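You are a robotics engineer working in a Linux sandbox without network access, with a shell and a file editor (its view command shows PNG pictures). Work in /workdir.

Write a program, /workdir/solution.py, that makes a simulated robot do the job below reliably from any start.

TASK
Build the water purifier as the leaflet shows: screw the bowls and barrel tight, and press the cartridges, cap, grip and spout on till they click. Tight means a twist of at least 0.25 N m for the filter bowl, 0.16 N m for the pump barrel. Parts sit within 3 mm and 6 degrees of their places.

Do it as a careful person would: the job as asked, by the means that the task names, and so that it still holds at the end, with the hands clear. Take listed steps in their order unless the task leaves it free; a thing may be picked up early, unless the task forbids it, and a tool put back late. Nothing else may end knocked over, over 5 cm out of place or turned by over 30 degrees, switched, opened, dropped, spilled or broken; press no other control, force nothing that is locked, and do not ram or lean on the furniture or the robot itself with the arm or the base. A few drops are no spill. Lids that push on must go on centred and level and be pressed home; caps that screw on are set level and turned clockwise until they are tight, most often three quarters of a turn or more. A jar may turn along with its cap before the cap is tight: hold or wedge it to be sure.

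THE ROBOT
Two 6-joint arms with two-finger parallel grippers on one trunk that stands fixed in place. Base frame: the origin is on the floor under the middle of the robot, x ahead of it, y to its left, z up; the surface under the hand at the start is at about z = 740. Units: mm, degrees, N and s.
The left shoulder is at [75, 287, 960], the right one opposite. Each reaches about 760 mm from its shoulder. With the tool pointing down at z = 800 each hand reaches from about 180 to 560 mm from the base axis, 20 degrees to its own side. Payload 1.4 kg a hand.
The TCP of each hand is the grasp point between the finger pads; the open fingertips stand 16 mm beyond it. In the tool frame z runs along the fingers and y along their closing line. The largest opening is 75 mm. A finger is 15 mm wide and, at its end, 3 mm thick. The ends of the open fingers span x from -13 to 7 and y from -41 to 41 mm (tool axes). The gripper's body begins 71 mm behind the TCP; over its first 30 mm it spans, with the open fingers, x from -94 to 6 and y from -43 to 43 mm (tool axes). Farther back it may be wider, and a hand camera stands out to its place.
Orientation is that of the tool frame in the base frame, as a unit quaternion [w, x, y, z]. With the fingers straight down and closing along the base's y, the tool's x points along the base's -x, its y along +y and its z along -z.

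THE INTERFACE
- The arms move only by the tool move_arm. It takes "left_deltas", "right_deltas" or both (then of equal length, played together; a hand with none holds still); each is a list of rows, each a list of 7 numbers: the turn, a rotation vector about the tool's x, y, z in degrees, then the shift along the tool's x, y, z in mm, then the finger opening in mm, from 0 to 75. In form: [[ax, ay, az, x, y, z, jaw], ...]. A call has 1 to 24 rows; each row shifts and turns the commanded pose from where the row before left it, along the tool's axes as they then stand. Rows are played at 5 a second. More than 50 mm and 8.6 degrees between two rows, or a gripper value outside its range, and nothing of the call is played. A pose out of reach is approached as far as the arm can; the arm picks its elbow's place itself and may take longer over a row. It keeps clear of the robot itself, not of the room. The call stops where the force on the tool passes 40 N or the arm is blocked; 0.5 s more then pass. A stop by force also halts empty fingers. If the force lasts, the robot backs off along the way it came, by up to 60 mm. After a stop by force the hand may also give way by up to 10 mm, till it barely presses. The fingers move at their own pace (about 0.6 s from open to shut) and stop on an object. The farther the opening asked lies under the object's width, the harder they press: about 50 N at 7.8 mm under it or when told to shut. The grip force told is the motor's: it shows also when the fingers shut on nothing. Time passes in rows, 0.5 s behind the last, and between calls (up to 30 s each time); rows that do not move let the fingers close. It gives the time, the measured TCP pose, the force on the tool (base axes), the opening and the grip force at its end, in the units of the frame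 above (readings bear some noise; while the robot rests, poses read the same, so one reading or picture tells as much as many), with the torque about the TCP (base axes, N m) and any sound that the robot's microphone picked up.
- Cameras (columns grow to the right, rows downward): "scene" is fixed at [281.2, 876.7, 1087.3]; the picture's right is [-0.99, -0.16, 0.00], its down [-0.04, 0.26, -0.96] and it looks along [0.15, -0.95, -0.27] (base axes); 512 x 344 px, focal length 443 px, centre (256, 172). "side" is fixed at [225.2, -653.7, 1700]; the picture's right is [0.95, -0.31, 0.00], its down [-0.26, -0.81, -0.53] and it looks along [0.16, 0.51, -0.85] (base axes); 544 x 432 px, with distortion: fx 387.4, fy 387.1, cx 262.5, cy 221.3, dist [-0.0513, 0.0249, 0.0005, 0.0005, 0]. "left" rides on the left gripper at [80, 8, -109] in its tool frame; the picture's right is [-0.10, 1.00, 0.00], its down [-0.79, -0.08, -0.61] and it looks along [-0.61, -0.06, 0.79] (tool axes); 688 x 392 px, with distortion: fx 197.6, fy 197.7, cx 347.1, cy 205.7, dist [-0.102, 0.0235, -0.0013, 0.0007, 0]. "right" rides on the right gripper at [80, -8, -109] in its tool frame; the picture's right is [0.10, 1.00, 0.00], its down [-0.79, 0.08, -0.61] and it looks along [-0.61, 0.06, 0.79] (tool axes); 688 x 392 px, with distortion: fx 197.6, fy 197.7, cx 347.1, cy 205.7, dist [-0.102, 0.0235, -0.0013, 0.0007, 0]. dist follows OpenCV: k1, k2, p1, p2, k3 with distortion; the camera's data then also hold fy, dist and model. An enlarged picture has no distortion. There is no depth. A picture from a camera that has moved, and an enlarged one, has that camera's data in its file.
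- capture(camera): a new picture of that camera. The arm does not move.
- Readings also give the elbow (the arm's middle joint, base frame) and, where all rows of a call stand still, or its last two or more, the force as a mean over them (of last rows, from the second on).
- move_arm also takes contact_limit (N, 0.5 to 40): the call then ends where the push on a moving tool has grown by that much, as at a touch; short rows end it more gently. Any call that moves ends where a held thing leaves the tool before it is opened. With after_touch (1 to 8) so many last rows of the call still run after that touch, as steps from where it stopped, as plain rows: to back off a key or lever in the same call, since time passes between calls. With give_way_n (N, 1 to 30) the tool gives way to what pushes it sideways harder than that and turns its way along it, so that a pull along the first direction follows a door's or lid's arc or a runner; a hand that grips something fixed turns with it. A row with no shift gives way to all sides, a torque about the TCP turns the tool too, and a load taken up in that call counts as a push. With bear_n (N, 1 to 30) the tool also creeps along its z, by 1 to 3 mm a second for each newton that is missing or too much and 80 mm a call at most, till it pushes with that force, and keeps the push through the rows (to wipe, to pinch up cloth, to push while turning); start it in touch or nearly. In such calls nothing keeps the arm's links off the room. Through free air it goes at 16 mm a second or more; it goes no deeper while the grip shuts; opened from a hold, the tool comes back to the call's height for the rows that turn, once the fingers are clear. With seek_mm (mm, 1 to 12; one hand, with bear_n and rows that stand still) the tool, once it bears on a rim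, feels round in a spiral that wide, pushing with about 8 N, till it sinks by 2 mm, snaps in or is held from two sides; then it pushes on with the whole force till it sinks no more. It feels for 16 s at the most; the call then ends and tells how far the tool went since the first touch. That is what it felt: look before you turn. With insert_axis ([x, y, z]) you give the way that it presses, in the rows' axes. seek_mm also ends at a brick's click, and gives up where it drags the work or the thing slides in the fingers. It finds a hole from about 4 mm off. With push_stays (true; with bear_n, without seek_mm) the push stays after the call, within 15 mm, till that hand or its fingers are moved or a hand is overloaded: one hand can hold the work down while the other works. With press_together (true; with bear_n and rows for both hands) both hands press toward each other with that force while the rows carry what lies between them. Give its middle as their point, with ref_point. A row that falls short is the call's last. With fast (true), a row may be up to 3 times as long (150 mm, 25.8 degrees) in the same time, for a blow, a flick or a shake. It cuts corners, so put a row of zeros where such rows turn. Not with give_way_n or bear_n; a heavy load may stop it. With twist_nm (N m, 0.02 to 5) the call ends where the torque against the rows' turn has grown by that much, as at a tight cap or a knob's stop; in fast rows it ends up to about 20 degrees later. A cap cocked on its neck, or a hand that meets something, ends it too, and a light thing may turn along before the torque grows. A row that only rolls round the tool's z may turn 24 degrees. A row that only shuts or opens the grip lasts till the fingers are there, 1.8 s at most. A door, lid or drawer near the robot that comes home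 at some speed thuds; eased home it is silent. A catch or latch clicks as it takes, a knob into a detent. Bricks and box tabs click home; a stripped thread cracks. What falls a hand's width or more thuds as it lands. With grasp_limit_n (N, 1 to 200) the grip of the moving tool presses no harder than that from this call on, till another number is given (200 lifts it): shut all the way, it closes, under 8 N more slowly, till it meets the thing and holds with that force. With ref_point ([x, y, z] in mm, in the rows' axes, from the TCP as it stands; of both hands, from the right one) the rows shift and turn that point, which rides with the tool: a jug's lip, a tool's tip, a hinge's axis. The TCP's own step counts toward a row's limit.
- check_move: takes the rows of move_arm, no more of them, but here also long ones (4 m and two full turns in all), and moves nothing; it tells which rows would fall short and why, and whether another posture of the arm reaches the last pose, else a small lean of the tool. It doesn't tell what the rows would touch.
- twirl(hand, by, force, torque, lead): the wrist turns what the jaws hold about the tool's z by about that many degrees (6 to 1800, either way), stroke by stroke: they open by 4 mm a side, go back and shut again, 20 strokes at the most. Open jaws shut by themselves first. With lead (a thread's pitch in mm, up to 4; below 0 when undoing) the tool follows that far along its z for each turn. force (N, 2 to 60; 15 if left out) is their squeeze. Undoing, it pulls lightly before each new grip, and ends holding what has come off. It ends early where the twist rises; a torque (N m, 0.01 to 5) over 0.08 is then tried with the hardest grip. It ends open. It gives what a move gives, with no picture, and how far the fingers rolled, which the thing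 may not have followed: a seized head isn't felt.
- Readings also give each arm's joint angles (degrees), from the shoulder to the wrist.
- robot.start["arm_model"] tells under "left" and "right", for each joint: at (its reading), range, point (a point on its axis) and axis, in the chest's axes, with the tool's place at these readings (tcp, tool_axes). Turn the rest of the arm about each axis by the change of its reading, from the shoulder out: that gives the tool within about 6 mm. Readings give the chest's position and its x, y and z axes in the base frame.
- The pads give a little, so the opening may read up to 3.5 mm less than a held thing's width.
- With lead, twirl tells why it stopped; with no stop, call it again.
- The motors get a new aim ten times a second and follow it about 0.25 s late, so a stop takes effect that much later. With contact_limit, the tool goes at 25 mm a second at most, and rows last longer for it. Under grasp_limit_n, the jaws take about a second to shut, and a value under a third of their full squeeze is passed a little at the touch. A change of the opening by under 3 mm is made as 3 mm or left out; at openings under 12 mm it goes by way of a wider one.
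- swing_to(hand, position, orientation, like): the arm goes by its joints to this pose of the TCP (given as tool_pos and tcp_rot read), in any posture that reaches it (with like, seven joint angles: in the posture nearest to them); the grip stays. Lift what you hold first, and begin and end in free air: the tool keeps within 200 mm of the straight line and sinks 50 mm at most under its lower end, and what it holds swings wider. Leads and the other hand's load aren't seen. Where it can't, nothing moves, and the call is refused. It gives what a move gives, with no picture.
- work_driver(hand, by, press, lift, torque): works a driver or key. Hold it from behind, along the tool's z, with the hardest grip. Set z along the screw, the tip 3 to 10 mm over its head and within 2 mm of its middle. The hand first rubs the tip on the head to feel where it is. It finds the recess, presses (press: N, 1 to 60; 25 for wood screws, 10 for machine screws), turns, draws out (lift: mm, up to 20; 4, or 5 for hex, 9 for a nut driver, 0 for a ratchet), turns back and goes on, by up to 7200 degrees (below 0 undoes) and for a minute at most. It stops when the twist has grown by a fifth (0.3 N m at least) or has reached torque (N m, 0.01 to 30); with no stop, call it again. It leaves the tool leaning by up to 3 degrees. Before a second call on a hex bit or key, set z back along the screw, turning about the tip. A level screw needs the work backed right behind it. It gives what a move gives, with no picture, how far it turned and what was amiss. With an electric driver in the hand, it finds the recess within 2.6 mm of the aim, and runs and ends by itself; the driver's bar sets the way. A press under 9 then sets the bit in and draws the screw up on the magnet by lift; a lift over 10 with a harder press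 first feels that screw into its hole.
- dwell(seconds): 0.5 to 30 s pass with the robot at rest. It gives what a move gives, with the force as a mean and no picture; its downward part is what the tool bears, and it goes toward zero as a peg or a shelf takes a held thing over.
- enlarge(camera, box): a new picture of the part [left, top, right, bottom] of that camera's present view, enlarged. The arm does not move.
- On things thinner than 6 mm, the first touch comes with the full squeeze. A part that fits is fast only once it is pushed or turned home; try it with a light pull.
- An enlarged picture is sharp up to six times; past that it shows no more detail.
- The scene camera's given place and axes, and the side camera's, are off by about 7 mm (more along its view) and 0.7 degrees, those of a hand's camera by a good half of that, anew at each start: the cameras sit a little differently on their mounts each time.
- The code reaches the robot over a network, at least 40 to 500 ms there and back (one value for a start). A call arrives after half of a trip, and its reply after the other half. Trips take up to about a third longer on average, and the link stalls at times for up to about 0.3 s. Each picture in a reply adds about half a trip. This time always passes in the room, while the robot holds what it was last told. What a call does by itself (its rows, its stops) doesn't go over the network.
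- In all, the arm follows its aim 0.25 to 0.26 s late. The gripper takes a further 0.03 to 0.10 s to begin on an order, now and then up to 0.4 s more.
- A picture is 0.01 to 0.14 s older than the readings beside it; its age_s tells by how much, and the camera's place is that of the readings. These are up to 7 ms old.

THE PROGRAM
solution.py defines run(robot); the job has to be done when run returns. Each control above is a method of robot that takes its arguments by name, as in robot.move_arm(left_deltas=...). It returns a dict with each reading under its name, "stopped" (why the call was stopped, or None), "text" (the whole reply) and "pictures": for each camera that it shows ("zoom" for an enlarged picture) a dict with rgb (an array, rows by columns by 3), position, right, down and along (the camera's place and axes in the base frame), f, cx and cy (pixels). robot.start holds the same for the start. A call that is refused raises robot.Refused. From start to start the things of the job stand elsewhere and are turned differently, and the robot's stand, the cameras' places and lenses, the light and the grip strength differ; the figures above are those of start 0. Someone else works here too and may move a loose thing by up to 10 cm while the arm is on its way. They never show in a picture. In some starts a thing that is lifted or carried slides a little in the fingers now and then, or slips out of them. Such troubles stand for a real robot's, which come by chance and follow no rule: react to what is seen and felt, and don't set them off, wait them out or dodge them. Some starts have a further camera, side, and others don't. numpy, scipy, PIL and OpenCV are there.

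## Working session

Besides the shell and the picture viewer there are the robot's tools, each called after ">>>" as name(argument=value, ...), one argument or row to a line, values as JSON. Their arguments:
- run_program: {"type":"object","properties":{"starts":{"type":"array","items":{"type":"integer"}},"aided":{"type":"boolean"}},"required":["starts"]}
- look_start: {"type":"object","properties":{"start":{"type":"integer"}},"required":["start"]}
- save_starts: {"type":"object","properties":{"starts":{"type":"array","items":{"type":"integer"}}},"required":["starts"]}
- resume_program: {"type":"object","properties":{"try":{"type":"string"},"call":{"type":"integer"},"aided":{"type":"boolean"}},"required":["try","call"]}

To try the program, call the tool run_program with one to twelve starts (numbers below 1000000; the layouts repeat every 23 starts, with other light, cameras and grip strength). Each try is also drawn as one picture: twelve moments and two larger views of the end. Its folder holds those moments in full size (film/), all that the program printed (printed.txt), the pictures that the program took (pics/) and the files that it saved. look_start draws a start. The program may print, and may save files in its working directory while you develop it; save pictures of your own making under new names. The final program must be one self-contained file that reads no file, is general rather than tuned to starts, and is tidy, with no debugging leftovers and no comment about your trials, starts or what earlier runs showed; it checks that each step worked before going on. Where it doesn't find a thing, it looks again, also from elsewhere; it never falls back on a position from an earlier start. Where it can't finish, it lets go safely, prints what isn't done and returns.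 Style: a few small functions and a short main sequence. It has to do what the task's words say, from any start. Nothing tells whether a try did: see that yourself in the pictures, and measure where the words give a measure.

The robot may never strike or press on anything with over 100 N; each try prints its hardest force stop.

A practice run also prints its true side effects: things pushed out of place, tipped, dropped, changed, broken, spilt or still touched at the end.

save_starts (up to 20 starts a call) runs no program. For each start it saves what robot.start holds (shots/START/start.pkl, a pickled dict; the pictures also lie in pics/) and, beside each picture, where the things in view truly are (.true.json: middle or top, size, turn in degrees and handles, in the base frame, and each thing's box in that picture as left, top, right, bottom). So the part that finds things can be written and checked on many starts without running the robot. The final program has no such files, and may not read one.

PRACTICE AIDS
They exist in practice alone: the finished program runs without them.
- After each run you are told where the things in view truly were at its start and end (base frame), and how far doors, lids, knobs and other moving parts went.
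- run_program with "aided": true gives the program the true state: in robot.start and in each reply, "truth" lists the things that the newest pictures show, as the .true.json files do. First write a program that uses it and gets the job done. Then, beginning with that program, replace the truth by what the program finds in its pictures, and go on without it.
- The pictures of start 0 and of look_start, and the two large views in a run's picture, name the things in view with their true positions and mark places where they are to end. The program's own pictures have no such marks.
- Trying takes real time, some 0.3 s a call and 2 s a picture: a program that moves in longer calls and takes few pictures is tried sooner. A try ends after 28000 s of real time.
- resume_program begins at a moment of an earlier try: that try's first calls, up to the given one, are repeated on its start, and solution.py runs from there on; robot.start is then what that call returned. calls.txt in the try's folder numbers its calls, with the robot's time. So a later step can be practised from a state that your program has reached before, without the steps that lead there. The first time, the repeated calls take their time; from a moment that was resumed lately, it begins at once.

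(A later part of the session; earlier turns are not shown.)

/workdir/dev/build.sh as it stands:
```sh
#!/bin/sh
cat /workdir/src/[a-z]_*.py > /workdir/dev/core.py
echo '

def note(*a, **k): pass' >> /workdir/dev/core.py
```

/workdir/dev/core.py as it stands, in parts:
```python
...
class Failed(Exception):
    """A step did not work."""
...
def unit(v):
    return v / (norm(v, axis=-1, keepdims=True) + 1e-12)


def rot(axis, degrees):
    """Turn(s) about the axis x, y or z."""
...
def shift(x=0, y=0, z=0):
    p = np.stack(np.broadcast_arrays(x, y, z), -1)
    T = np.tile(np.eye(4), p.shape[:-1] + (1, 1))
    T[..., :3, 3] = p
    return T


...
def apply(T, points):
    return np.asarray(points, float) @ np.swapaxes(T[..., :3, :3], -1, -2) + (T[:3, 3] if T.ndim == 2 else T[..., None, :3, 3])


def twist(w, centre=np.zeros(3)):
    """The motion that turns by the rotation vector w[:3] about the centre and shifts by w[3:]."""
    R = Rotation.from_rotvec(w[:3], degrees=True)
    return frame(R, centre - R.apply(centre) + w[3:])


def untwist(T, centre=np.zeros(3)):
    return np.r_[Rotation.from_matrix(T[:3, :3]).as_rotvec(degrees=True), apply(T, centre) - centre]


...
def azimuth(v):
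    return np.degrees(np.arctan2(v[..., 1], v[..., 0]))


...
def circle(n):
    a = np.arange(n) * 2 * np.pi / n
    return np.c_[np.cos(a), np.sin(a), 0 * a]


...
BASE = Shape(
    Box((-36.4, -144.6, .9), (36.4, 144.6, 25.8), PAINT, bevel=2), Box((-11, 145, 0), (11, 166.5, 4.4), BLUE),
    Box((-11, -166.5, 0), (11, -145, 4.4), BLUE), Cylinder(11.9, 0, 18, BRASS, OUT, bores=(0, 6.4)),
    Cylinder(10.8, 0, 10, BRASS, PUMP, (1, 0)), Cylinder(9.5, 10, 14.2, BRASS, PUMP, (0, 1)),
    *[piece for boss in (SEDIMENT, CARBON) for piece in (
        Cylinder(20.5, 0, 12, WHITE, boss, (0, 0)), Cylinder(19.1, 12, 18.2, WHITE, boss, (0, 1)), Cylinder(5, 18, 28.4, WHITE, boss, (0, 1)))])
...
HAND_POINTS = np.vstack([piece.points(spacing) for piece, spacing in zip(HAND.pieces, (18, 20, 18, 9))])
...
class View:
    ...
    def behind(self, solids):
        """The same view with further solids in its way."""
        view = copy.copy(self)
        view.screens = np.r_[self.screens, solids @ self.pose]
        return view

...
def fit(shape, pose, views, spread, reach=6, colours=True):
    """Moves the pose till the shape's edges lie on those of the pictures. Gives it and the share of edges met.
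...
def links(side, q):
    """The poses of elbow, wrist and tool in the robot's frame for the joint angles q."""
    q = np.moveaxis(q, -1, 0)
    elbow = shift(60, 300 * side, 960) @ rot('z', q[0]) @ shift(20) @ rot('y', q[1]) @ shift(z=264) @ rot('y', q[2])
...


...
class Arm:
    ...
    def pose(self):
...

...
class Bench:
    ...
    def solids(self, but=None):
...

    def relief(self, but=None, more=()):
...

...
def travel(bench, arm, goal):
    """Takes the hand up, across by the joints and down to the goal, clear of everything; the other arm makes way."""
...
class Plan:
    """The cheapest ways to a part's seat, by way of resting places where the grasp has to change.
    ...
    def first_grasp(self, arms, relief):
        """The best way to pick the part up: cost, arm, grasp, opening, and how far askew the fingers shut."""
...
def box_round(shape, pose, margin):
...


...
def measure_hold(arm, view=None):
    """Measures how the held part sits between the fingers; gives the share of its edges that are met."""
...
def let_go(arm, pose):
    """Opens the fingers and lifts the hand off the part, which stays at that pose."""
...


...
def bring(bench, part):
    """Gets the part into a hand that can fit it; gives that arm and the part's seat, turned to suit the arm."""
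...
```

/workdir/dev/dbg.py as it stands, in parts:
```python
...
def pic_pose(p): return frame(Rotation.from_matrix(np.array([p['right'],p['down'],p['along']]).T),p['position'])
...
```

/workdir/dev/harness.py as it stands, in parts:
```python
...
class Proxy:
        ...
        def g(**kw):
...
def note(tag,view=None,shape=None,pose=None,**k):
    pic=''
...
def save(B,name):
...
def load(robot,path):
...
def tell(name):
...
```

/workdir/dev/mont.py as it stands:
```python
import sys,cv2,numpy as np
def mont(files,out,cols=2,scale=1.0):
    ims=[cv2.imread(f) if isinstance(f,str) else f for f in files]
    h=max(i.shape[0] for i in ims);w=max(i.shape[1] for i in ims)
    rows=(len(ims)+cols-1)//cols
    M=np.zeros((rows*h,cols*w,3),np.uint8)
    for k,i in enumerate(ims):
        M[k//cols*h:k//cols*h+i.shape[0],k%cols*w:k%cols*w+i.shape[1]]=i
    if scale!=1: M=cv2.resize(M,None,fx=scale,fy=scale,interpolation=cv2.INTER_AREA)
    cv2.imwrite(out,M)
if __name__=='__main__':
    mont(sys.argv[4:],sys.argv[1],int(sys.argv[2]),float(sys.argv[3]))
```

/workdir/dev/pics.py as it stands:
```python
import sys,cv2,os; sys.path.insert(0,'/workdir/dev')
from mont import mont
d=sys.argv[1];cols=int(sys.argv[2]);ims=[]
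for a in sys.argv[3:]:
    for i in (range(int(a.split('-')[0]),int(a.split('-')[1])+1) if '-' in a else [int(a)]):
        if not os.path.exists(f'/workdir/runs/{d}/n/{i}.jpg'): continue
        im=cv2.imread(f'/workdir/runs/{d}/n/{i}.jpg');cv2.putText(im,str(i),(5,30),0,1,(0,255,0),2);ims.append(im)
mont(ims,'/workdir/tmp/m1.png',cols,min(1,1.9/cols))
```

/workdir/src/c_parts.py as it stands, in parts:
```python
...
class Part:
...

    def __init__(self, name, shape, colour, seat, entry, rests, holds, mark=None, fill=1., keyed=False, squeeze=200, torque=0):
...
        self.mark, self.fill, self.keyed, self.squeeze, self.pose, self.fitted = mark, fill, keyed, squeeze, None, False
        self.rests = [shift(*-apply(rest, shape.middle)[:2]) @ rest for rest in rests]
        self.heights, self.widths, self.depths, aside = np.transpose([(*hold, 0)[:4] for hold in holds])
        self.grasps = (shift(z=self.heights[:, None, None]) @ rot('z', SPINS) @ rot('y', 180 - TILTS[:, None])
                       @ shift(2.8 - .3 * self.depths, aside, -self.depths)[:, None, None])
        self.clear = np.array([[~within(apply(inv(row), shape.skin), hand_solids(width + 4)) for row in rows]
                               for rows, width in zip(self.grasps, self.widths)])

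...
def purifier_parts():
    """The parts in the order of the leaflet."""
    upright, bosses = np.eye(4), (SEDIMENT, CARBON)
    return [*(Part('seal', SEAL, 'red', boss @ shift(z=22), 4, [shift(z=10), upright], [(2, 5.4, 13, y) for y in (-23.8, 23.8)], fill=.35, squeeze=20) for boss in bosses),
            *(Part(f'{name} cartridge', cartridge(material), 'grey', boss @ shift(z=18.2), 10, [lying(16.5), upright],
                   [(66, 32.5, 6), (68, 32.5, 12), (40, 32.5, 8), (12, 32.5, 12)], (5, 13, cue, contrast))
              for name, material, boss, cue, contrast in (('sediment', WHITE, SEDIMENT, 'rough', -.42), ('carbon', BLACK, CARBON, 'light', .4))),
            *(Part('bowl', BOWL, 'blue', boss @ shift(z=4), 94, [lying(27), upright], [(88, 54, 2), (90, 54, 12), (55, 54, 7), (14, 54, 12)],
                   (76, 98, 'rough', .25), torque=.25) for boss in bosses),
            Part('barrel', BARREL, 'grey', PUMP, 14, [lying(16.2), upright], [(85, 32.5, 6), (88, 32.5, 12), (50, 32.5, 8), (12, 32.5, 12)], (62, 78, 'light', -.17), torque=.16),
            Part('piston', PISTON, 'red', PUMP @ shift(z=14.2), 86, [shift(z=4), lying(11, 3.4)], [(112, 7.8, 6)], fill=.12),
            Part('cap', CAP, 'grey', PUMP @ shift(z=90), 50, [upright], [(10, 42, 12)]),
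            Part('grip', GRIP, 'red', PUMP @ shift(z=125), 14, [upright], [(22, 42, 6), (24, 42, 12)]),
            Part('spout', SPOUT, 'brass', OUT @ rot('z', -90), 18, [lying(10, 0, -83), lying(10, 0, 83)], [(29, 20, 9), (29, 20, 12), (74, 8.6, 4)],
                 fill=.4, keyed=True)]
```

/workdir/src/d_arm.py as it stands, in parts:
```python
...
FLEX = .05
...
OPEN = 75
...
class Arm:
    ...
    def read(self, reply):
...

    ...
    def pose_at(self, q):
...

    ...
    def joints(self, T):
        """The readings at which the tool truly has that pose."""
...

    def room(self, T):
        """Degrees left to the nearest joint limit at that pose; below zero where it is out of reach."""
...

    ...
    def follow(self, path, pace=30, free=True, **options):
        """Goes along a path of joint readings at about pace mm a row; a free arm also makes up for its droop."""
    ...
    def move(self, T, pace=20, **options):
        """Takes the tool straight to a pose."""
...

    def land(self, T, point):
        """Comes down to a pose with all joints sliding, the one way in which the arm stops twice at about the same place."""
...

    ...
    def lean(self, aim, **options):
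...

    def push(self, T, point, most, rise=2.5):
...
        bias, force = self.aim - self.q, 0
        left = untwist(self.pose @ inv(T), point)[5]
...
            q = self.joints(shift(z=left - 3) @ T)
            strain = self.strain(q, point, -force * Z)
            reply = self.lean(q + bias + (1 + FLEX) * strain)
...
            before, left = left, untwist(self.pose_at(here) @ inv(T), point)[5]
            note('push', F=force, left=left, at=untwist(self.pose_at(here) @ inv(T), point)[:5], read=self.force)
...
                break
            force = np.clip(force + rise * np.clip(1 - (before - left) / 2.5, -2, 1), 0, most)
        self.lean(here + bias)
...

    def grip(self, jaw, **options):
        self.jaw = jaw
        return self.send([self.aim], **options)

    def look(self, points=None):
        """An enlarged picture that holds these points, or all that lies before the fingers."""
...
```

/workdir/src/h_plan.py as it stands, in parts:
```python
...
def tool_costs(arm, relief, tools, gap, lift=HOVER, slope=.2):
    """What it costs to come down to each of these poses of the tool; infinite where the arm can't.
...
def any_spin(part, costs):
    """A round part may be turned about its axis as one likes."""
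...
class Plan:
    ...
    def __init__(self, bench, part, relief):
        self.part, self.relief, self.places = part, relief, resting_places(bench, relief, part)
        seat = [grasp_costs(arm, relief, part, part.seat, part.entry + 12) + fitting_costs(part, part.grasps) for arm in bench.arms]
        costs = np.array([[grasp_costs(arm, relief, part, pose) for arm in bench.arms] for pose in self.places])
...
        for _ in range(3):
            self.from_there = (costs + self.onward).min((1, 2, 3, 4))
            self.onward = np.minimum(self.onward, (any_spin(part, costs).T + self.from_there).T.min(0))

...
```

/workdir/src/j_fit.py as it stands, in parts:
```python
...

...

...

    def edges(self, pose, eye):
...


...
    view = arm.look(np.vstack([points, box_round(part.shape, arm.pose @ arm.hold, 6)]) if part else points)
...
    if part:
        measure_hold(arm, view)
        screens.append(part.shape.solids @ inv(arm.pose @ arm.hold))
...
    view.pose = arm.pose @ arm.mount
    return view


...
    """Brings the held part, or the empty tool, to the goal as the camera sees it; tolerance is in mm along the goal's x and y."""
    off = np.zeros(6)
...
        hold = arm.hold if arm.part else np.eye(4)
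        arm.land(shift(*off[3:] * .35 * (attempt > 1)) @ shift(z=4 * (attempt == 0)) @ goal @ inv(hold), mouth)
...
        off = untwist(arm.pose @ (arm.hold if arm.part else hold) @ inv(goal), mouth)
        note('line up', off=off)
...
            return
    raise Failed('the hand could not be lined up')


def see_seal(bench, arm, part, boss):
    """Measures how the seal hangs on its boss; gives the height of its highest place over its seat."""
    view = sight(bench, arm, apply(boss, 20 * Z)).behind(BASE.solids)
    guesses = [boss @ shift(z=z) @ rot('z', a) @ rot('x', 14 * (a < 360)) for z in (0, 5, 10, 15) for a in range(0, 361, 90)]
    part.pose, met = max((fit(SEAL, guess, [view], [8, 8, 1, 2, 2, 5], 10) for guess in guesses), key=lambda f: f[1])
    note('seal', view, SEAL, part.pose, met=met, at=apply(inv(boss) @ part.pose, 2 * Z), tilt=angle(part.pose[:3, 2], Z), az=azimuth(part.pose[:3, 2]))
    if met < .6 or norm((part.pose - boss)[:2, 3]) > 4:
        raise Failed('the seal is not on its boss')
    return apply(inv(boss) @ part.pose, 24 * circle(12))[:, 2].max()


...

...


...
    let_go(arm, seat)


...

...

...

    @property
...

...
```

```bash
cd /workdir && grep -v "hold #\|sight #\|checkpoint" runs/033_start0/log.txt | cut -c1-130
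```

```text
406 653s back off=[0.1 -0.8 0.1 4.2 2.5 1.8] bias=[-3.1 2.7 -3.4 7.8 5.6 -3.7]
408 654s TRUTH t=[([510.0, -5.0, 832.0], 72.0, 0)]
408 654s gripped off=[1.8 1.9 150.6 -0.3 -0.2 8.4] gap=52.80
411 664s stroke n=132 w=[-1.3 -1.1 -127.9 0.9 -3.7 -0.0] f=[-6.8 1.4 1.5] tz=0.10
415 673s back off=[-0.0 -1.0 0.1 3.9 2.1 3.0] bias=[-2.6 7.5 -10.1 12.2 5.4 -3.9]
417 674s TRUTH t=[([510.0, -5.0, 831.0], -58.0, 0)]
417 674s gripped off=[1.7 1.3 151.5 -0.6 -0.1 7.7] gap=53.10
420 685s stroke n=135 w=[-1.2 -0.9 -131.2 0.8 -3.1 0.1] f=[-4.6 0.4 0.4] tz=0.05
424 694s back off=[0.2 -0.9 0.1 2.9 2.8 1.7] bias=[-2.2 9.3 -16.4 14.3 6.6 -2.6]
426 695s TRUTH t=[([510.0, -5.0, 830.0], 170.0, 0)]
426 695s gripped off=[1.3 0.9 152.8 -0.9 -0.4 7.3] gap=53.10
429 705s stroke n=135 w=[-1.4 -1.2 -130.5 0.7 -2.7 -0.1] f=[-2.8 -0.5 -0.1] tz=0.03
433 715s back off=[-0.2 -0.9 0.1 3.0 1.5 2.8] bias=[-2.0 9.5 -14.1 14.1 4.1 -2.2]
435 717s TRUTH t=[([510.0, -5.0, 829.0], 39.0, 0)]
435 717s gripped off=[0.9 0.8 151.2 -0.5 -0.2 6.0] gap=52.80
438 727s stroke n=135 w=[-1.7 -1.2 -130.5 0.6 -2.7 0.7] f=[-2.4 2.4 1.5] tz=0.00
442 736s back off=[-0.1 -0.7 0.1 1.7 2.5 2.3] bias=[-2.1 13.0 -21.4 15.6 3.3 -1.8]
444 738s TRUTH t=[([510.0, -5.0, 828.0], -91.0, 0)]
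444 738s gripped off=[-2.0 -1.7 152.5 2.3 1.1 1.5] gap=52.50
447 749s stroke n=135 w=[-1.7 -1.3 -130.4 0.7 -1.9 -0.6] f=[-2.6 0.0 1.2] tz=0.03
451 759s back off=[0.2 -0.8 0.3 1.5 2.7 1.6] bias=[-1.1 9.7 -17.1 12.2 7.0 0.5]
453 761s TRUTH t=[([510.0, -5.0, 827.0], 138.0, 0)]
453 761s gripped off=[-1.9 -1.7 150.9 2.4 1.2 0.2] gap=52.80
456 771s stroke n=135 w=[-1.2 -1.1 -130.2 0.7 -1.8 -0.2] f=[-1.4 -0.1 0.6] tz=0.04
460 780s back off=[0.1 -0.7 0.2 1.4 3.1 2.0] bias=[-1.9 12.0 -20.3 13.6 5.1 -1.1]
462 781s TRUTH t=[([510.0, -5.0, 826.0], 6.0, 0)]
462 781s gripped off=[2.3 1.7 152.7 -0.6 -0.2 2.1] gap=53.10
465 792s stroke n=138 w=[-0.8 -1.0 -133.6 0.7 -1.9 -0.1] f=[-7.6 0.6 0.6] tz=0.02
469 800s back off=[-0.2 -0.9 -0.0 1.8 2.1 2.0] bias=[-1.7 15.9 -28.1 22.7 3.8 -3.4]
471 802s TRUTH t=[([510.0, -5.0, 825.0], -128.0, 0)]
471 802s gripped off=[1.9 1.3 151.5 -0.6 -0.1 1.0] gap=53.10
474 811s ! stopped=stopped in row 4 (left hand): the torque grew by the amount asked; the commanded pose is now the measured one s
474 811s stroke n=135 w=[-1.6 -1.1 -101.1 2.1 -3.1 0.8] f=[1.6 0.1 3.6] tz=-0.10
475 811s TRUTH t=[([510.0, -5.0, 824.0], 130.0, 0)]
476 812s creep a=1.00 w=[-0.1 0.2 0.1 0.5 0.9 -0.8] f=[-3.6 0.2 3.0] tz=0.15
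477 813s creep a=2.00 w=[-0.1 0.1 -0.0 0.4 0.9 -0.9] f=[-5.5 1.4 3.0] tz=0.32
478 814s creep a=3.00 w=[0.2 0.2 -0.3 0.4 0.6 -0.4] f=[0.2 -1.3 3.0] tz=0.41
479 815s creep a=4.00 w=[0.3 0.3 -0.4 0.5 0.9 -1.0] f=[-6.0 0.1 2.6] tz=0.70
480 816s creep a=5.00 w=[0.5 0.5 -0.6 0.6 0.9 -1.0] f=[-5.5 0.4 4.5] tz=0.71
481 817s creep a=6.00 w=[0.8 0.8 -1.3 0.6 0.9 -1.1] f=[-6.4 -1.0 2.5] tz=0.94
482 818s creep a=7.00 w=[0.9 0.6 -1.5 0.6 0.8 -1.0] f=[-4.5 -0.6 3.1] tz=0.93
483 819s creep a=8.00 w=[0.7 0.7 -1.9 0.7 0.9 -1.1] f=[-6.6 -0.7 2.6] tz=1.13
484 820s creep a=9.00 w=[1.0 1.0 -3.1 0.4 0.5 -1.3] f=[-9.4 1.7 2.2] tz=1.33
485 821s creep a=10.00 w=[1.0 1.1 -4.2 0.6 0.4 -1.1] f=[-6.7 -0.4 2.8] tz=1.05
486 822s creep a=11.00 w=[0.9 1.1 -5.3 0.7 -0.4 -1.3] f=[-4.1 -1.4 0.0] tz=1.01
487 823s creep a=12.00 w=[0.6 0.8 -7.0 1.0 -1.1 -1.1] f=[0.4 -3.0 2.3] tz=0.88
488 824s creep a=13.00 w=[0.5 0.8 -8.7 1.1 -1.5 -1.5] f=[-6.9 0.6 1.7] tz=0.69
489 826s creep a=14.00 w=[0.2 0.5 -10.3 1.1 -2.5 -0.7] f=[-2.4 -2.5 0.4] tz=0.64
490 826s creep a=15.00 w=[-0.1 0.4 -11.5 1.1 -3.0 -0.8] f=[-3.8 -1.4 1.1] tz=0.68
491 828s creep a=16.00 w=[0.2 0.6 -12.5 0.8 -3.4 -1.0] f=[-8.6 0.8 0.0] tz=0.78
492 828s creep a=17.00 w=[0.2 0.7 -13.2 0.9 -3.7 -0.9] f=[-5.4 -0.8 2.0] tz=0.77
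493 830s creep a=18.00 w=[0.2 0.6 -13.4 0.9 -3.6 -0.9] f=[-4.6 -1.1 2.1] tz=0.90
494 831s creep a=19.00 w=[0.2 0.9 -14.6 1.1 -4.0 -1.0] f=[-5.0 -0.7 2.8] tz=0.93
495 832s creep a=20.00 w=[0.2 0.9 -15.6 1.2 -4.3 -1.0] f=[-4.8 -1.8 2.8] tz=0.96
496 833s creep a=21.00 w=[0.2 1.0 -16.3 1.1 -4.5 -1.0] f=[-4.8 -1.8 2.1] tz=0.95
497 834s creep a=22.00 w=[0.2 1.0 -17.3 1.2 -4.9 -1.2] f=[-5.2 -0.8 1.7] tz=0.96
498 835s creep a=23.00 w=[0.0 1.0 -18.8 1.3 -5.4 -1.3] f=[-5.8 -1.7 2.1] tz=1.00
499 836s creep a=24.00 w=[-0.0 1.2 -19.5 1.0 -5.8 -1.4] f=[-6.0 -1.5 2.9] tz=0.95
500 837s creep a=25.00 w=[-0.1 1.0 -20.1 0.9 -6.0 -1.2] f=[-6.4 -2.1 1.8] tz=1.19
501 838s creep a=26.00 w=[-0.1 0.9 -20.8 0.8 -6.3 -1.1] f=[-4.1 -2.1 2.2] tz=1.04
502 839s creep a=27.00 w=[-0.5 0.4 -24.2 0.2 -7.8 -0.6] f=[-4.7 -1.5 3.2] tz=0.74
503 840s creep a=28.00 w=[-0.8 0.2 -25.4 -0.1 -8.2 -0.6] f=[-6.7 -2.1 1.4] tz=0.67
504 841s creep a=29.00 w=[-0.8 0.2 -26.5 -0.3 -9.0 -0.7] f=[-7.8 -2.2 0.9] tz=0.72
505 843s creep a=30.00 w=[-1.0 0.3 -28.0 -0.7 -9.5 -0.9] f=[-11.0 0.5 0.6] tz=0.63
506 844s creep a=31.00 w=[-1.0 0.2 -28.8 -0.7 -9.7 -0.4] f=[-2.3 -3.0 1.9] tz=0.55
507 845s creep a=32.00 w=[-1.0 0.4 -29.8 -1.2 -9.8 -0.8] f=[-7.1 -1.5 1.0] tz=0.73
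508 847s creep a=33.00 w=[-1.2 0.5 -30.8 -1.1 -10.4 -0.7] f=[4.3 -4.6 4.7] tz=0.21
509 848s creep a=34.00 w=[-1.1 0.6 -31.3 -1.5 -10.4 -1.0] f=[-6.2 -2.2 2.4] tz=0.67
510 849s creep a=35.00 w=[-1.1 0.9 -32.0 -1.7 -10.6 -0.8] f=[-6.2 -2.2 1.4] tz=0.79
511 850s creep a=36.00 w=[-1.6 0.6 -33.1 -1.3 -11.4 -0.2] f=[3.9 -5.6 4.9] tz=0.58
512 852s creep a=37.00 w=[-1.6 0.9 -33.7 -2.1 -11.2 -0.6] f=[-4.4 -2.2 4.3] tz=0.71
512 852s EXC (T, centre) - centre]
                 ~~~~~~~~~~~~~~~~~~~~^^^^^^^^^^^
  File "scipy/spatial/transform/_rotation.pyx", line 1159, in scipy.spatial.transform._rotation.Rotation.from_matrix
    u, s, vh = gufunc(a, signature=signature)
               ~~~~~~^^^^^^^^^^^^^^^^^^^^^^^^
    raise LinAlgError("SVD did not converge")
numpy.linalg.LinAlgError: SVD did not converge
 
```

```bash
cd /workdir
python3 - <<'E'
p='src/j_fit.py';s=open(p).read()
a=s.index("def sight(");b=s.index("def see_seal(")
s=s[:a]+'''class Assembly:
    """The base with all that has been fitted to it, as one rigid thing."""

    def __init__(self, bench, middle):
        self.things, self.middle = [(BASE, np.eye(4))] + [(part.shape, part.pose) for part in bench.parts if part.fitted], middle

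    def edges(self, pose, eye):
        return np.vstack([shape.edges(pose @ place, eye) for shape, place in self.things])


def sight(bench, arm, mouth):
    """Corrects the hand's pose, and the hold of its part, from one picture of the place that the part goes onto."""
    part, points = arm.part, np.vstack([mouth - 20 * Z + 42 * circle(8), mouth + 32 * circle(8)])
    view = arm.look(np.vstack([points, box_round(part.shape, arm.pose @ arm.hold, 6)]) if part else points)
    screens = [bench.solids()]
    if part:
        measure_hold(arm, view)
        screens.append(part.shape.solids @ inv(arm.pose @ arm.hold))
    seen, met = fit(Assembly(bench, mouth), np.eye(4), [view.behind(np.vstack(screens))], [.4, .4, .4, 3, 3, 3], 14)
    note('sight', view.behind(np.vstack(screens)), Assembly(bench, mouth), seen, met=met, off=untwist(seen, mouth))
    arm.fix = inv(seen) @ arm.fix
    view.pose = arm.pose @ arm.mount
    return view


def line_up(bench, arm, goal, mouth, tolerance):
    """Brings the held part, or the empty tool, to the goal as the camera sees it; tolerance is in mm along the goal's x and y."""
    off = np.zeros(6)
    for attempt in range(12):
        hold = arm.hold if arm.part else np.eye(4)
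        arm.land(shift(*off[3:] * .35 * (attempt > 1)) @ shift(z=4 * (attempt == 0)) @ goal @ inv(hold), mouth)
        sight(bench, arm, mouth)
        off = untwist(arm.pose @ (arm.hold if arm.part else hold) @ inv(goal), mouth)
        note('line up', off=off)
        if attempt and norm((off[3:] @ goal[:3, :2]) / tolerance) < 1 + attempt / 10 and norm(off[:2]) < 1.5 and abs(off[5]) < 2.5:
            return
    raise Failed('the hand could not be lined up')


'''+s[b:]
s=s.replace("sight(bench, arm, apply(boss, 20 * Z), (BASE, np.eye(4))).behind","sight(bench, arm, apply(boss, 20 * Z)).behind")
a=s.index("def fit_cartridge(")
s=s[:a]+'''def enter(bench, arm, seat, mouth_height, tolerance):
    """Lines the held part up and lets it down with a light push, till it has passed the mouth; gives its height then."""
    mouth = apply(seat, mouth_height * Z)
    for _ in range(6):
        line_up(bench, arm, shift(z=mouth_height + 4) @ seat, mouth, tolerance)
        arm.push(shift(z=max(mouth_height - 16, -3)) @ seat @ inv(arm.hold), mouth, 5)
        sight(bench, arm, mouth)
        height = (arm.pose @ arm.hold - seat)[2, 3]
        note('entered', off=untwist(arm.pose @ arm.hold @ inv(seat), seat[:3, 3]), mouth=mouth_height)
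        if height < mouth_height - 2:
            return height
    raise Failed(f'the {arm.part.name} does not go on')


def press_on(bench, arm, seat):
    """Presses the part home till it clicks."""
    enter(bench, arm, seat, arm.part.entry, .8)
    if not arm.push(shift(z=-20) @ seat @ inv(arm.hold), seat[:3, 3], 32):
        raise Failed(f'the {arm.part.name} did not click')
    let_go(arm, seat)


class Strokes:
    """Turns the tool about the axis of a part that is screwed on; angles count from the seat, anticlockwise."""

    def __init__(self, bench, arm, seat, height):
        self.arm, self.seat, self.height, self.grasp = arm, seat, height, inv(arm.hold)
        angles = np.arange(-180, 180, 3)
        tools = self.tools(angles)
        able = np.isfinite(tool_costs(arm, bench.relief(), tools, OPEN, -height)) & (arm.room(tools) > 7) | (abs(angles) < 9)
        self.first, self.last = angles[~able & (angles > 0)].min() - 3, angles[~able & (angles < 0)].max() + 3

    def tools(self, angles):
        return shift(z=self.height) @ self.seat @ rot('z', angles) @ self.grasp

    @property
    def angle(self):
        return azimuth((inv(self.seat) @ self.arm.pose @ inv(self.grasp))[:3, 0])

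    def aims(self, angles, force):
        return [q + self.arm.strain(q, self.seat[:3, 3], -force * Z) for q in self.arm.joints(self.tools(angles))]

    def turn(self, end, force, **options):
        """Turns on to that angle while pushing down; tells whether it got there."""
        aims = self.aims(np.linspace(self.angle, end, 60), force)
        self.arm.lean(aims[1])
        self.arm.q = aims[1]
        return not self.arm.follow(aims[2:], 26, False, **options)['stopped']

    def resists(self, torque):
        """Turns on degree by degree; tells whether the twist rises to that much."""
        twists = []
        for aim in self.aims(self.angle - np.arange(2, 10), 3):
            self.arm.lean(aim)
            twists.append(self.arm.torque[2])
            note('creep', angle=self.angle, tz=twists[-1])
            if min(twists[-2:]) > torque:
                return True
        return False

    def regrip(self, end):
        """Opens the fingers, goes round to that angle and grips again."""
        arm, part = self.arm, self.arm.part
        arm.lean(arm.q)
        arm.part = None
        arm.grip(OPEN)
        self.turn(end, 0)
        arm.part = part
        arm.grip(0)


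def screw_on(bench, arm, seat):
    """Sets the part on its thread and turns it clockwise, stroke by stroke, till it is tight."""
    part = arm.part
    if part.entry > 30:
        enter(bench, arm, seat, part.entry, 2.5)
        arm.move(shift(z=35) @ seat @ inv(arm.hold), 10)
    strokes = Strokes(bench, arm, seat, enter(bench, arm, seat, 14, 1.2))
    strokes.turn(strokes.first, 2)
    for _ in range(40):
        start, done = strokes.angle, strokes.turn(strokes.last + 9, 3, twist_nm=.25)
        note('stroke', start=start, end=strokes.angle, tz=arm.torque[2], f=arm.force)
        if (not done or arm.torque[2] > part.torque) and strokes.resists(part.torque + .25):
            break
        strokes.height = max(strokes.height - (start - strokes.angle) / 120, 0)
        strokes.regrip(strokes.first)
    arm.lean(arm.q)
    note('screwed', height=strokes.height)
    let_go(arm, seat)
'''
open(p,'w').write(s)
p='src/d_arm.py';s=open(p).read()
a=s.index("    def push(");b=s.index("    def grip(")
s=s[:a]+'''    def push(self, T, point, most, rise=2.5):
        """Takes the tool straight down to T, against up to so many N, and eases off. Tells whether something clicked."""
        bias, force = self.aim - self.q, 0
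        left = untwist(self.pose @ inv(T), point)[5]
        for _ in range(60):
            q = self.joints(shift(z=left - 3) @ T)
            strain = self.strain(q, point, -force * Z)
            reply = self.lean(q + bias + (1 + FLEX) * strain)
            here, clicked = self.q - FLEX * strain * (not reply['stopped']), 'snap' in self.heard or 'click' in self.heard
            before, left = left, untwist(self.pose_at(here) @ inv(T), point)[5]
            note('push', F=force, left=left, at=untwist(self.pose_at(here) @ inv(T), point)[:5], read=self.force)
            if clicked or reply['stopped'] or left < 0 or force == most and before - left < .7:
                break
            force = np.clip(force + rise * np.clip(1 - (before - left) / 2.5, -2, 1), 0, most)
        self.lean(here + bias)
        return clicked

'''+s[b:]
open(p,'w').write(s)
p='src/c_parts.py';s=open(p).read()
s=s.replace("keyed=False, squeeze=200):","keyed=False, squeeze=200, torque=0):").replace("""        self.name, self.shape, self.colour, self.seat, self.entry = name, shape, colour, seat, entry
""","""        self.name, self.shape, self.colour, self.seat, self.entry, self.torque = name, shape, colour, seat, entry, torque
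""").replace("(76, 98, 'rough', .25)) for","(76, 98, 'rough', .25), torque=.25) for").replace("(62, 78, 'light', -.17)),","(62, 78, 'light', -.17), torque=.16),")
open(p,'w').write(s)
p='src/h_plan.py';s=open(p).read()
s=s.replace("""        self.onward = any_spin(part, np.array(seat))
""","""        self.onward = any_spin(part, seat + 8 / (np.isfinite(seat).sum(-1, keepdims=True) + 1))
""")
open(p,'w').write(s)
E
sh dev/build.sh
cat > solution.py <<'E'
import sys; sys.path.insert(0,'/workdir/dev')
from harness import *
@guarded
def run(robot):
    B=load(robot,'033_start0/snug');arm=B.arms[0];part=B.parts[4];arm.aim=arm.q
    let_go(arm,part.seat);part.fitted=True
    for i in (5,6):
        part=B.parts[i];arm,seat=bring(B,part)
        travel(B,arm,shift(z=part.entry+18)@seat@inv(arm.hold));save(B,'over%d'%i)
        screw_on(B,arm,seat);part.fitted=True;arm.look();tell(part.name);save(B,'done%d'%i)
    part=B.parts[7];arm,seat=bring(B,part)
    travel(B,arm,shift(z=part.entry+18)@seat@inv(arm.hold));save(B,'over7')
    enter(B,arm,seat,part.entry,1);tell(part.name)
    arm.push(shift(z=-16) @ seat @ inv(arm.hold), seat[:3, 3], 10)
    sight(B,arm,apply(seat,part.entry*Z));tell(part.name);note('in', off=untwist(arm.pose @ arm.hold @ inv(seat), seat[:3, 3]));save(B,'in7')
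    let_go(arm,seat);arm.look();tell(part.name);save(B,'done7')
E
tail -c 300 runs/033_start0/log.txt >/dev/null; grep "checkpoint snug" runs/033_start0/log.txt
```

```text
475 811s checkpoint snug 
```

>>> resume_program(
  try="033_start0",
  call=475,
  aided=true,
)

```text
start 0: the program ran to its end; ended at 960 s after 77 calls; force stops 0; side effects: none; picture: runs/034_start0/film.png
truly, at the start (base frame, mm): bowl seal middle [450.0, -288.0, 752.0], turned -90.0 degrees; bowl seal middle [450.0, -372.0, 752.0], turned -90.0 degrees; pump piston middle [560.0, 210.0, 806.0], turned -90.0 degrees; sediment cartridge middle [383.0, -9.0, 756.0], turned -63.0 degrees; carbon cartridge middle [615.0, 27.0, 756.0], turned -49.0 degrees; filter bowl middle [381.0, -492.0, 767.0], turned 25.0 degrees; filter bowl middle [543.0, -371.0, 767.0], turned 85.0 degrees; pump barrel middle [302.0, 174.0, 756.0], turned -18.0 degrees; barrel cap middle [380.0, 353.0, 747.0], turned 163.0 degrees; pump grip middle [415.0, 178.0, 755.0], turned -10.0 degrees; purifier spout middle [672.0, -201.0, 747.0], turned -150.0 degrees
truly, at the end (base frame, mm): bowl seal middle [510.0, -5.0, 768.0], turned -70.0 degrees; bowl seal middle [510.0, -91.0, 768.0], turned -47.0 degrees; pump piston middle [560.0, 210.0, 806.0], turned -90.0 degrees; carbon cartridge middle [511.0, -90.0, 824.0], turned -165.0 degrees; filter bowl middle [510.0, -90.0, 831.0], turned -13.0 degrees; filter bowl middle [510.0, -5.0, 824.0], turned 130.0 degrees; pump barrel middle [302.0, 174.0, 756.0], turned -18.0 degrees; barrel cap middle [380.0, 353.0, 747.0], turned 163.0 degrees; pump grip middle [415.0, 178.0, 755.0], turned -10.0 degrees; purifier spout middle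 [672.0, -201.0, 747.0], turned -150.0 degrees
EXC lf.send(aims[k:k + 24], **options)
  File "/workdir/dev/core.py", line 533, in send
    raise Lost(f'the {self.part.name} slipped out of the fingers')
core.Lost: the barrel slipped out of the fingers
```

```bash
cd /workdir && grep -v "hold #\| push F\|bowl seal" runs/034_start0/log.txt | cut -c1-150
```

```text
477 819s grasp part=bowl cost=9.50 arm=right hold=0 askew=0 gap=68 tilt=54.00
481 835s look_again #1 score=0.00 off=[0.0 -0.0 7.1 19.4 18.4 0.1]
487 842s grasp part=bowl cost=9.50 arm=right hold=0 askew=0 gap=68 tilt=54.00
489 850s look_again #2 score=0.87 off=[0.2 -0.1 -0.7 0.4 0.9 0.9]
492 853s look_again #3 score=0.88 off=[0.1 -0.0 0.3 0.2 1.0 0.3]
493 855s at grasp off=[-0.2 -0.2 0.1 -1.7 1.0 -0.1] stopped=None
494 856s gripped gap=53.10 width=54
498 866s checkpoint over5 
500 869s sight #6 met=0.77 off=[-0.2 0.3 -0.3 1.7 -1.1 2.2]
500 869s line up off=[-0.1 -0.4 0.4 -0.6 -1.1 1.3]
502 872s sight #8 met=0.76 off=[-0.0 0.1 -0.1 0.0 -0.0 0.1]
502 872s line up off=[0.3 0.0 0.0 -1.4 -0.1 -1.8]
510 879s sight #10 met=0.72 off=[0.0 -0.1 0.1 -0.3 -0.6 0.1]
510 879s entered off=[0.7 0.6 -0.2 -1.2 1.9 77.0] mouth=94
513 884s sight #12 met=0.63 off=[0.2 -0.2 -0.1 0.1 1.5 -2.0]
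513 884s line up off=[-0.4 0.3 -0.5 0.7 -3.4 4.2]
515 887s sight #14 met=0.66 off=[0.2 0.2 0.3 1.0 0.5 -0.5]
515 887s line up off=[-0.3 -0.1 -0.5 -1.0 -0.4 2.4]
524 896s sight #16 met=0.63 off=[0.1 -0.1 0.1 -0.1 0.1 -0.3]
524 896s entered off=[-1.3 1.1 0.7 -1.9 -1.4 10.0] mouth=14
529 912s stroke start=57.13 end=-92.04 tz=0.07 f=[-1.3 -9.0 4.0]
538 936s ! stopped=stopped in row 6 (right hand): the torque grew by the amount asked; the commanded pose is now the measured one sound=['stopped in r
538 936s stroke start=56.83 end=-75.82 tz=0.37 f=[-2.9 -4.7 -0.4]
539 938s creep angle=-76.13 tz=1.36
540 938s screwed height=8.80
543 941s TRUTH name=filter bowl centre=[510.0, -90.0, 831.0] size=[54.0, 54.0, 108.0] yaw=-13.00 tilt=0 foot_top_z=[777.0, 885.0]
543 941s TRUTH name=filter bowl centre=[510.0, -5.0, 824.0] size=[54.0, 54.0, 108.0] yaw=130.00 tilt=0 foot_top_z=[770.0, 878.0]
543 941s checkpoint done5 
543 941s grasp part=barrel cost=13.98 arm=left hold=0 askew=0 gap=46.50 tilt=-65.00
546 953s look_again #17 score=0.58 off=[-0.0 -0.1 -0.2 1.3 -1.3 -1.0]
549 956s look_again #18 score=0.53 off=[0.0 0.1 0.2 0.0 1.0 -0.8]
550 957s at grasp off=[-0.3 0.1 -0.1 -13.1 0.4 -41.1] stopped=None
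551 958s gripped gap=0.00 width=32.50
552 960s EXC pick_up(bench, part, grasp):
       ~~~~~~~^^^^^^^^^^^^^^^^^^^^
  File "/workdir/dev/core.py", line 1088, in pick_up
    checked(arm, arm.move(shift(z=HOVER) @ arm.pose, 12))
                 ~~~~~~~~^^^^^^^^^^^^^^^^^^^^^^^^^^^^^^^
  File "/workdir/dev/core.py", line 559, in move
    return self.follow(self.joints(straight(self.pose, T)), pace, **options)
           ~~~~~~~~~~~^^^^^^^^^^^^^^^^^^^^^^^^^^^^^^^^^^^^^^^^^^^^^^^^^^^^^^
  File "/workdir/dev/core.py", line 552, in follow
    reply = self.send(aims[k:k + 24], **options)
  File "/workdir/dev/core.py", line 533, in send
    raise Lost(f'the {self.part.name} slipped out of the fingers')
core.Lost: the barrel slipped out of the fingers
 
```

```bash
cd /workdir && python3 dev/pics.py 034_start0 3 1 2 14 16 17 18; cat > dev/t1.py <<'E'
from harness import *
core.note=lambda *a,**k:None
B=load(None,'034_start0/done5');part=B.parts[6]
a=B.arms[1];T=shift(z=-50)@a.pose
for d in range(-20,140,10): print(d,a.joints(twist([0,0,d,0,0,0],part.pose[:3,3]*0+B.parts[5].seat[:3,3])@T))
plan=Plan(B,part,B.relief(part));g=plan.first_grasp(B.arms,plan.relief);arm=g.arm
T=part.pose@g.tool;print(T,arm.joints(T),[x[:3,3] for x in links(1,arm.joints(T))],apply(shift(*-arm.stand)@T,HAND_POINTS).min(0))
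E
cd dev && python3 t1.py
```

```text
-20 [37.3  57.5  56.54 67.49 53.08 86.74]
-10 [37.04 47.62 75.46 44.46 51.8  69.49]
0 [36.33 40.73 89.23 24.97 48.03 53.43]
10 [35.12 35.91 99.44  9.5  42.09 39.62]
20 [ 33.42  32.54 106.94  -2.07  34.45  28.08]
30 [ 31.24  30.2  112.29 -10.22  25.54  18.34]
40 [ 28.67  28.7  115.8  -15.49  15.74   9.83]
50 [ 25.82  27.94 117.62 -18.22   5.4    2.03]
60 [ 22.87  27.9  117.8  -18.6   -5.16  -5.48]
70 [ 19.99  28.57 116.35 -16.67 -15.6  -13.12]
80 [ 17.36  29.96 113.25 -12.28 -25.6  -21.32]
90 [ 15.11  32.13 108.38  -5.14 -34.81 -30.57]
100 [ 13.32  35.23 101.5    5.23 -42.9  -41.42]
110 [ 12.03  39.59  92.12  19.4  -49.45 -54.44]
120 [ 11.23  45.82  79.43  37.72 -54.01 -69.85]
130 [ 10.9   54.76  62.09  59.94 -56.16 -87.  ]
[[  -0.86    0.31    0.4  -248.4 ]
 [   0.28    0.95   -0.13  215.71]
 [  -0.42   -0.     -0.91   21.87]
 [   0.      0.      0.      1.  ]] [-29.71   7.91 158.46 -10.84  -2.45 -11.3 ] [array([ 108.92,  272.09, 1221.49]), array([236.35, 199.38, 930.19]), array([261.41, 183.35, 760.76])] [117.39 128.46 801.96]
```

View /workdir/tmp/m1.png

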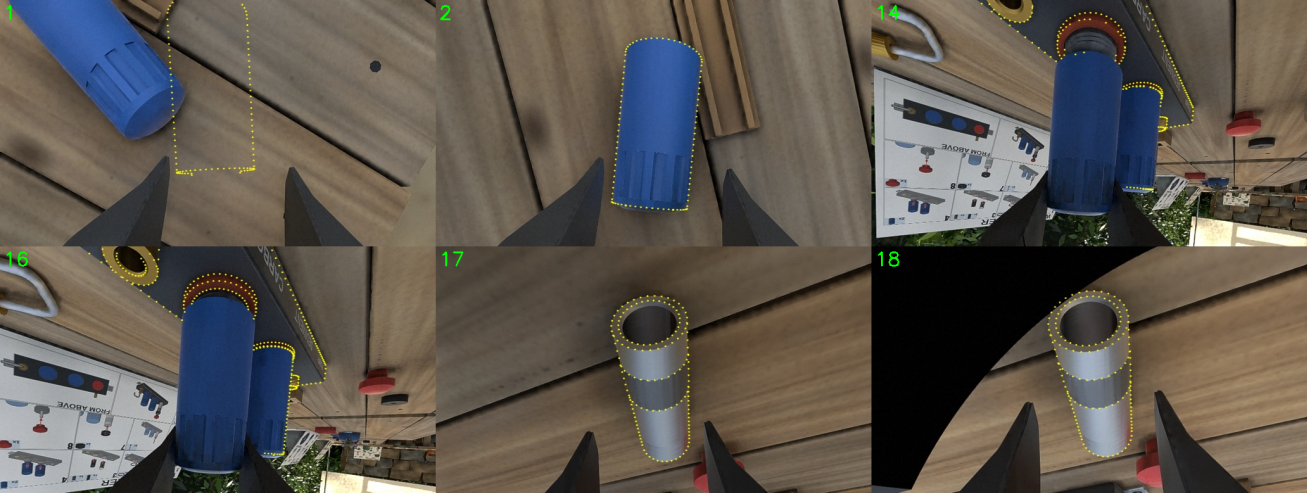

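View /workdir/runs/034_start0/film.png

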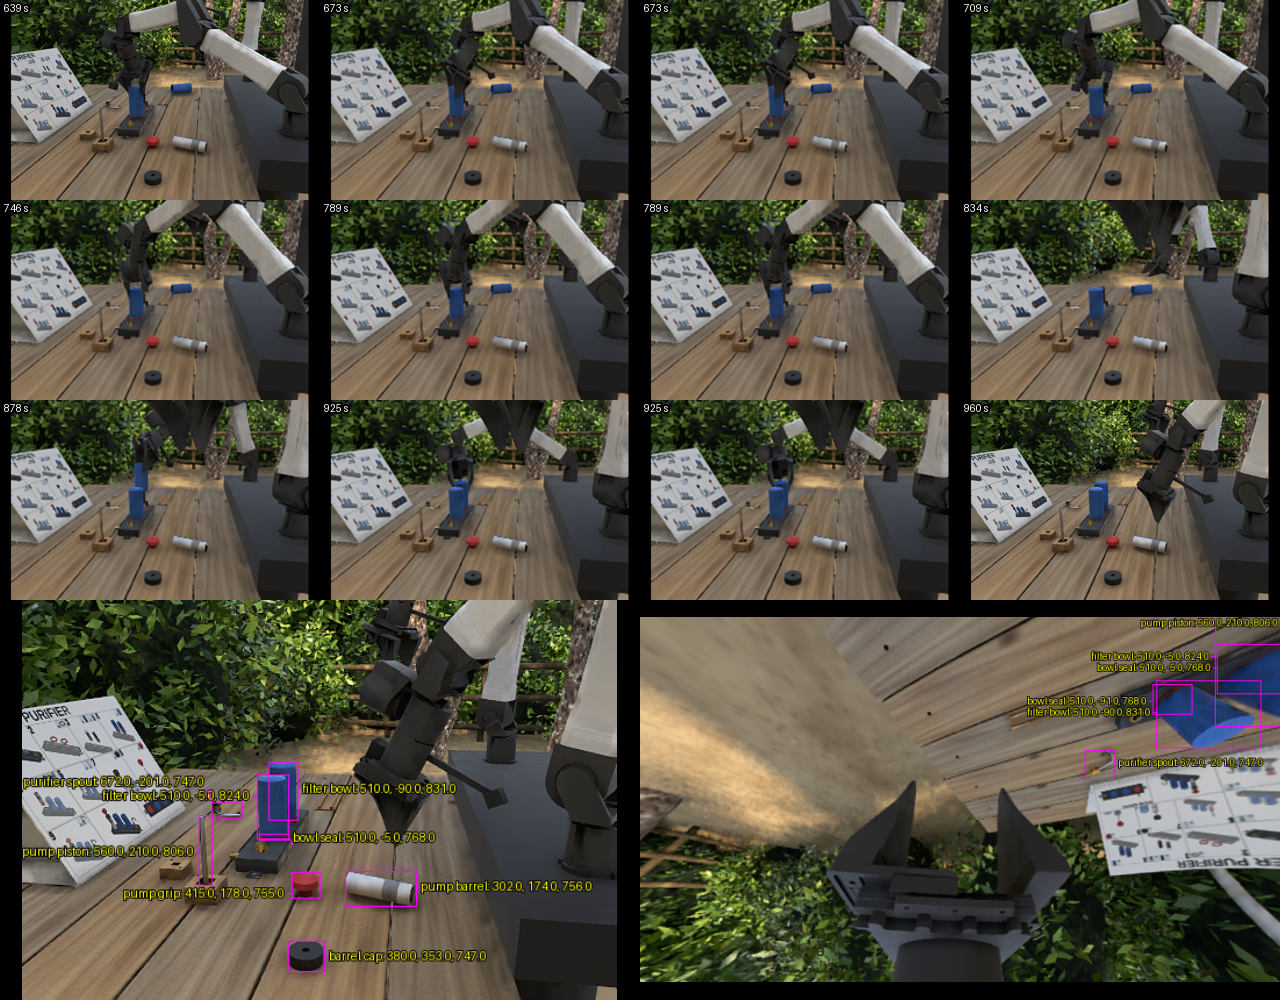

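```bash
cd /workdir && cat > dev/t1.py <<'E'
from dbg import *
ims=[]
for s in (0,):
  S=pickle.load(open(f'/workdir/shots/{s}/start.pkl','rb'))
  for cam in ('scene','side'):
    p=S['pictures'][cam];im=cv2.resize(p['rgb'],None,fx=2,fy=2,interpolation=cv2.INTER_CUBIC);im=np.uint8(255*(im/255.)**.6);T=pic_pose(p)
    for x,z,col in ((175,740,(255,0,0)),(175,790,(255,255,0)),(135,740,(0,255,0)),(135,880,(0,255,255))):
        for y in range(-400,401,50):
            q=apply(inv(T),np.array([x,y,z]));u=2*(q[:2]/q[2]*p['f']+[p['cx'],p['cy']]);cv2.circle(im,(int(u[0]),int(u[1])),2,col,-1)
    ims.append(im[:,400:] if cam=='scene' else im[:688,:624])
cv2.imwrite('/workdir/tmp/m1.png',np.hstack(ims)[...,::-1])
E
cd dev && python3 t1.py
```

```text
(no output)
```

View /workdir/tmp/m1.png

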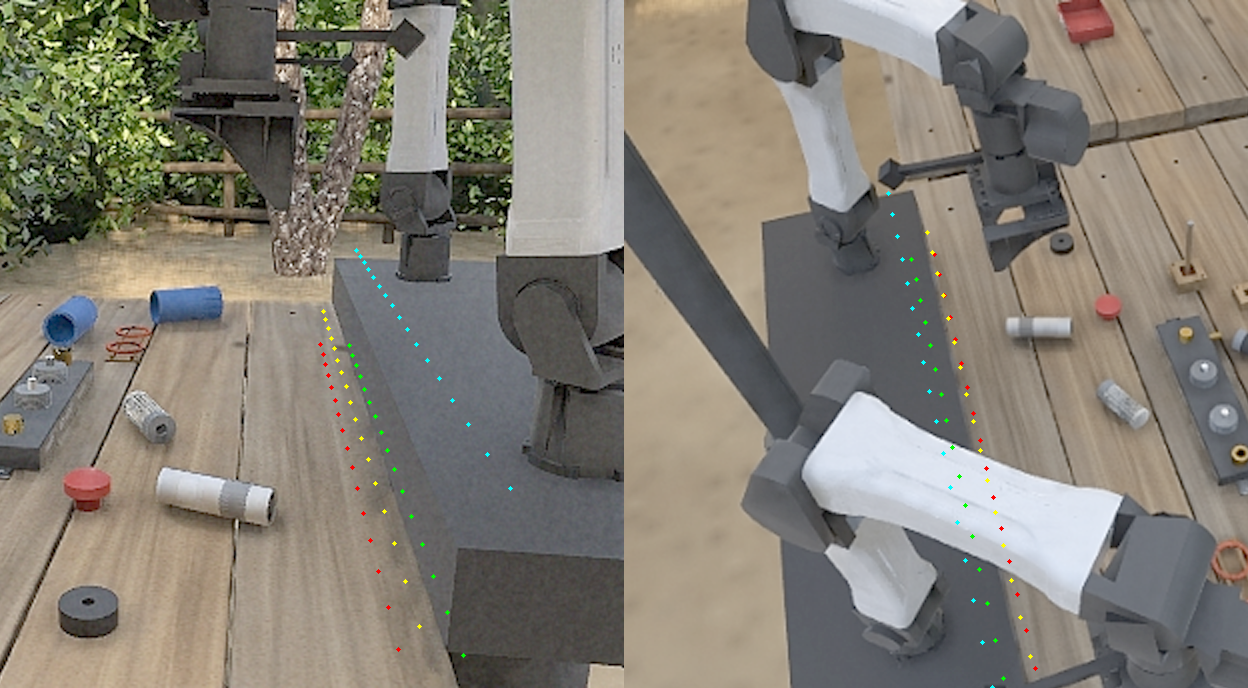

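```bash
cd /workdir && cat > dev/t1.py <<'E'
from dbg import *
S=pickle.load(open(f'/workdir/shots/0/start.pkl','rb'))
def ray(cam,u):
    p=S['pictures'][cam];T=pic_pose(p);return T[:3,3],unit(T[:3,:3]@np.r_[(np.array(u)-[p['cx'],p['cy']])/p['f'],1])
a,d=ray('scene',(428.5,274));b,e=ray('side',(143.5,95.5))
t=np.linalg.lstsq(np.c_[d,-e],b-a,rcond=None)[0];print(a+t[0]*d,b+t[1]*e)
y=(a+t[0]*d)[1]
for u,yy in (((424,328.5),y),((367,129),-y)):
    a,d=ray('scene',u);print(a+d*(yy-a[1])/d[1])
E
cd dev && python3 t1.py
```

```text
[166.16 427.32 855.99] [167.96 427.08 855.56]
[164.27 427.32 789.33]
[ 162.18 -427.32  863.42]
```

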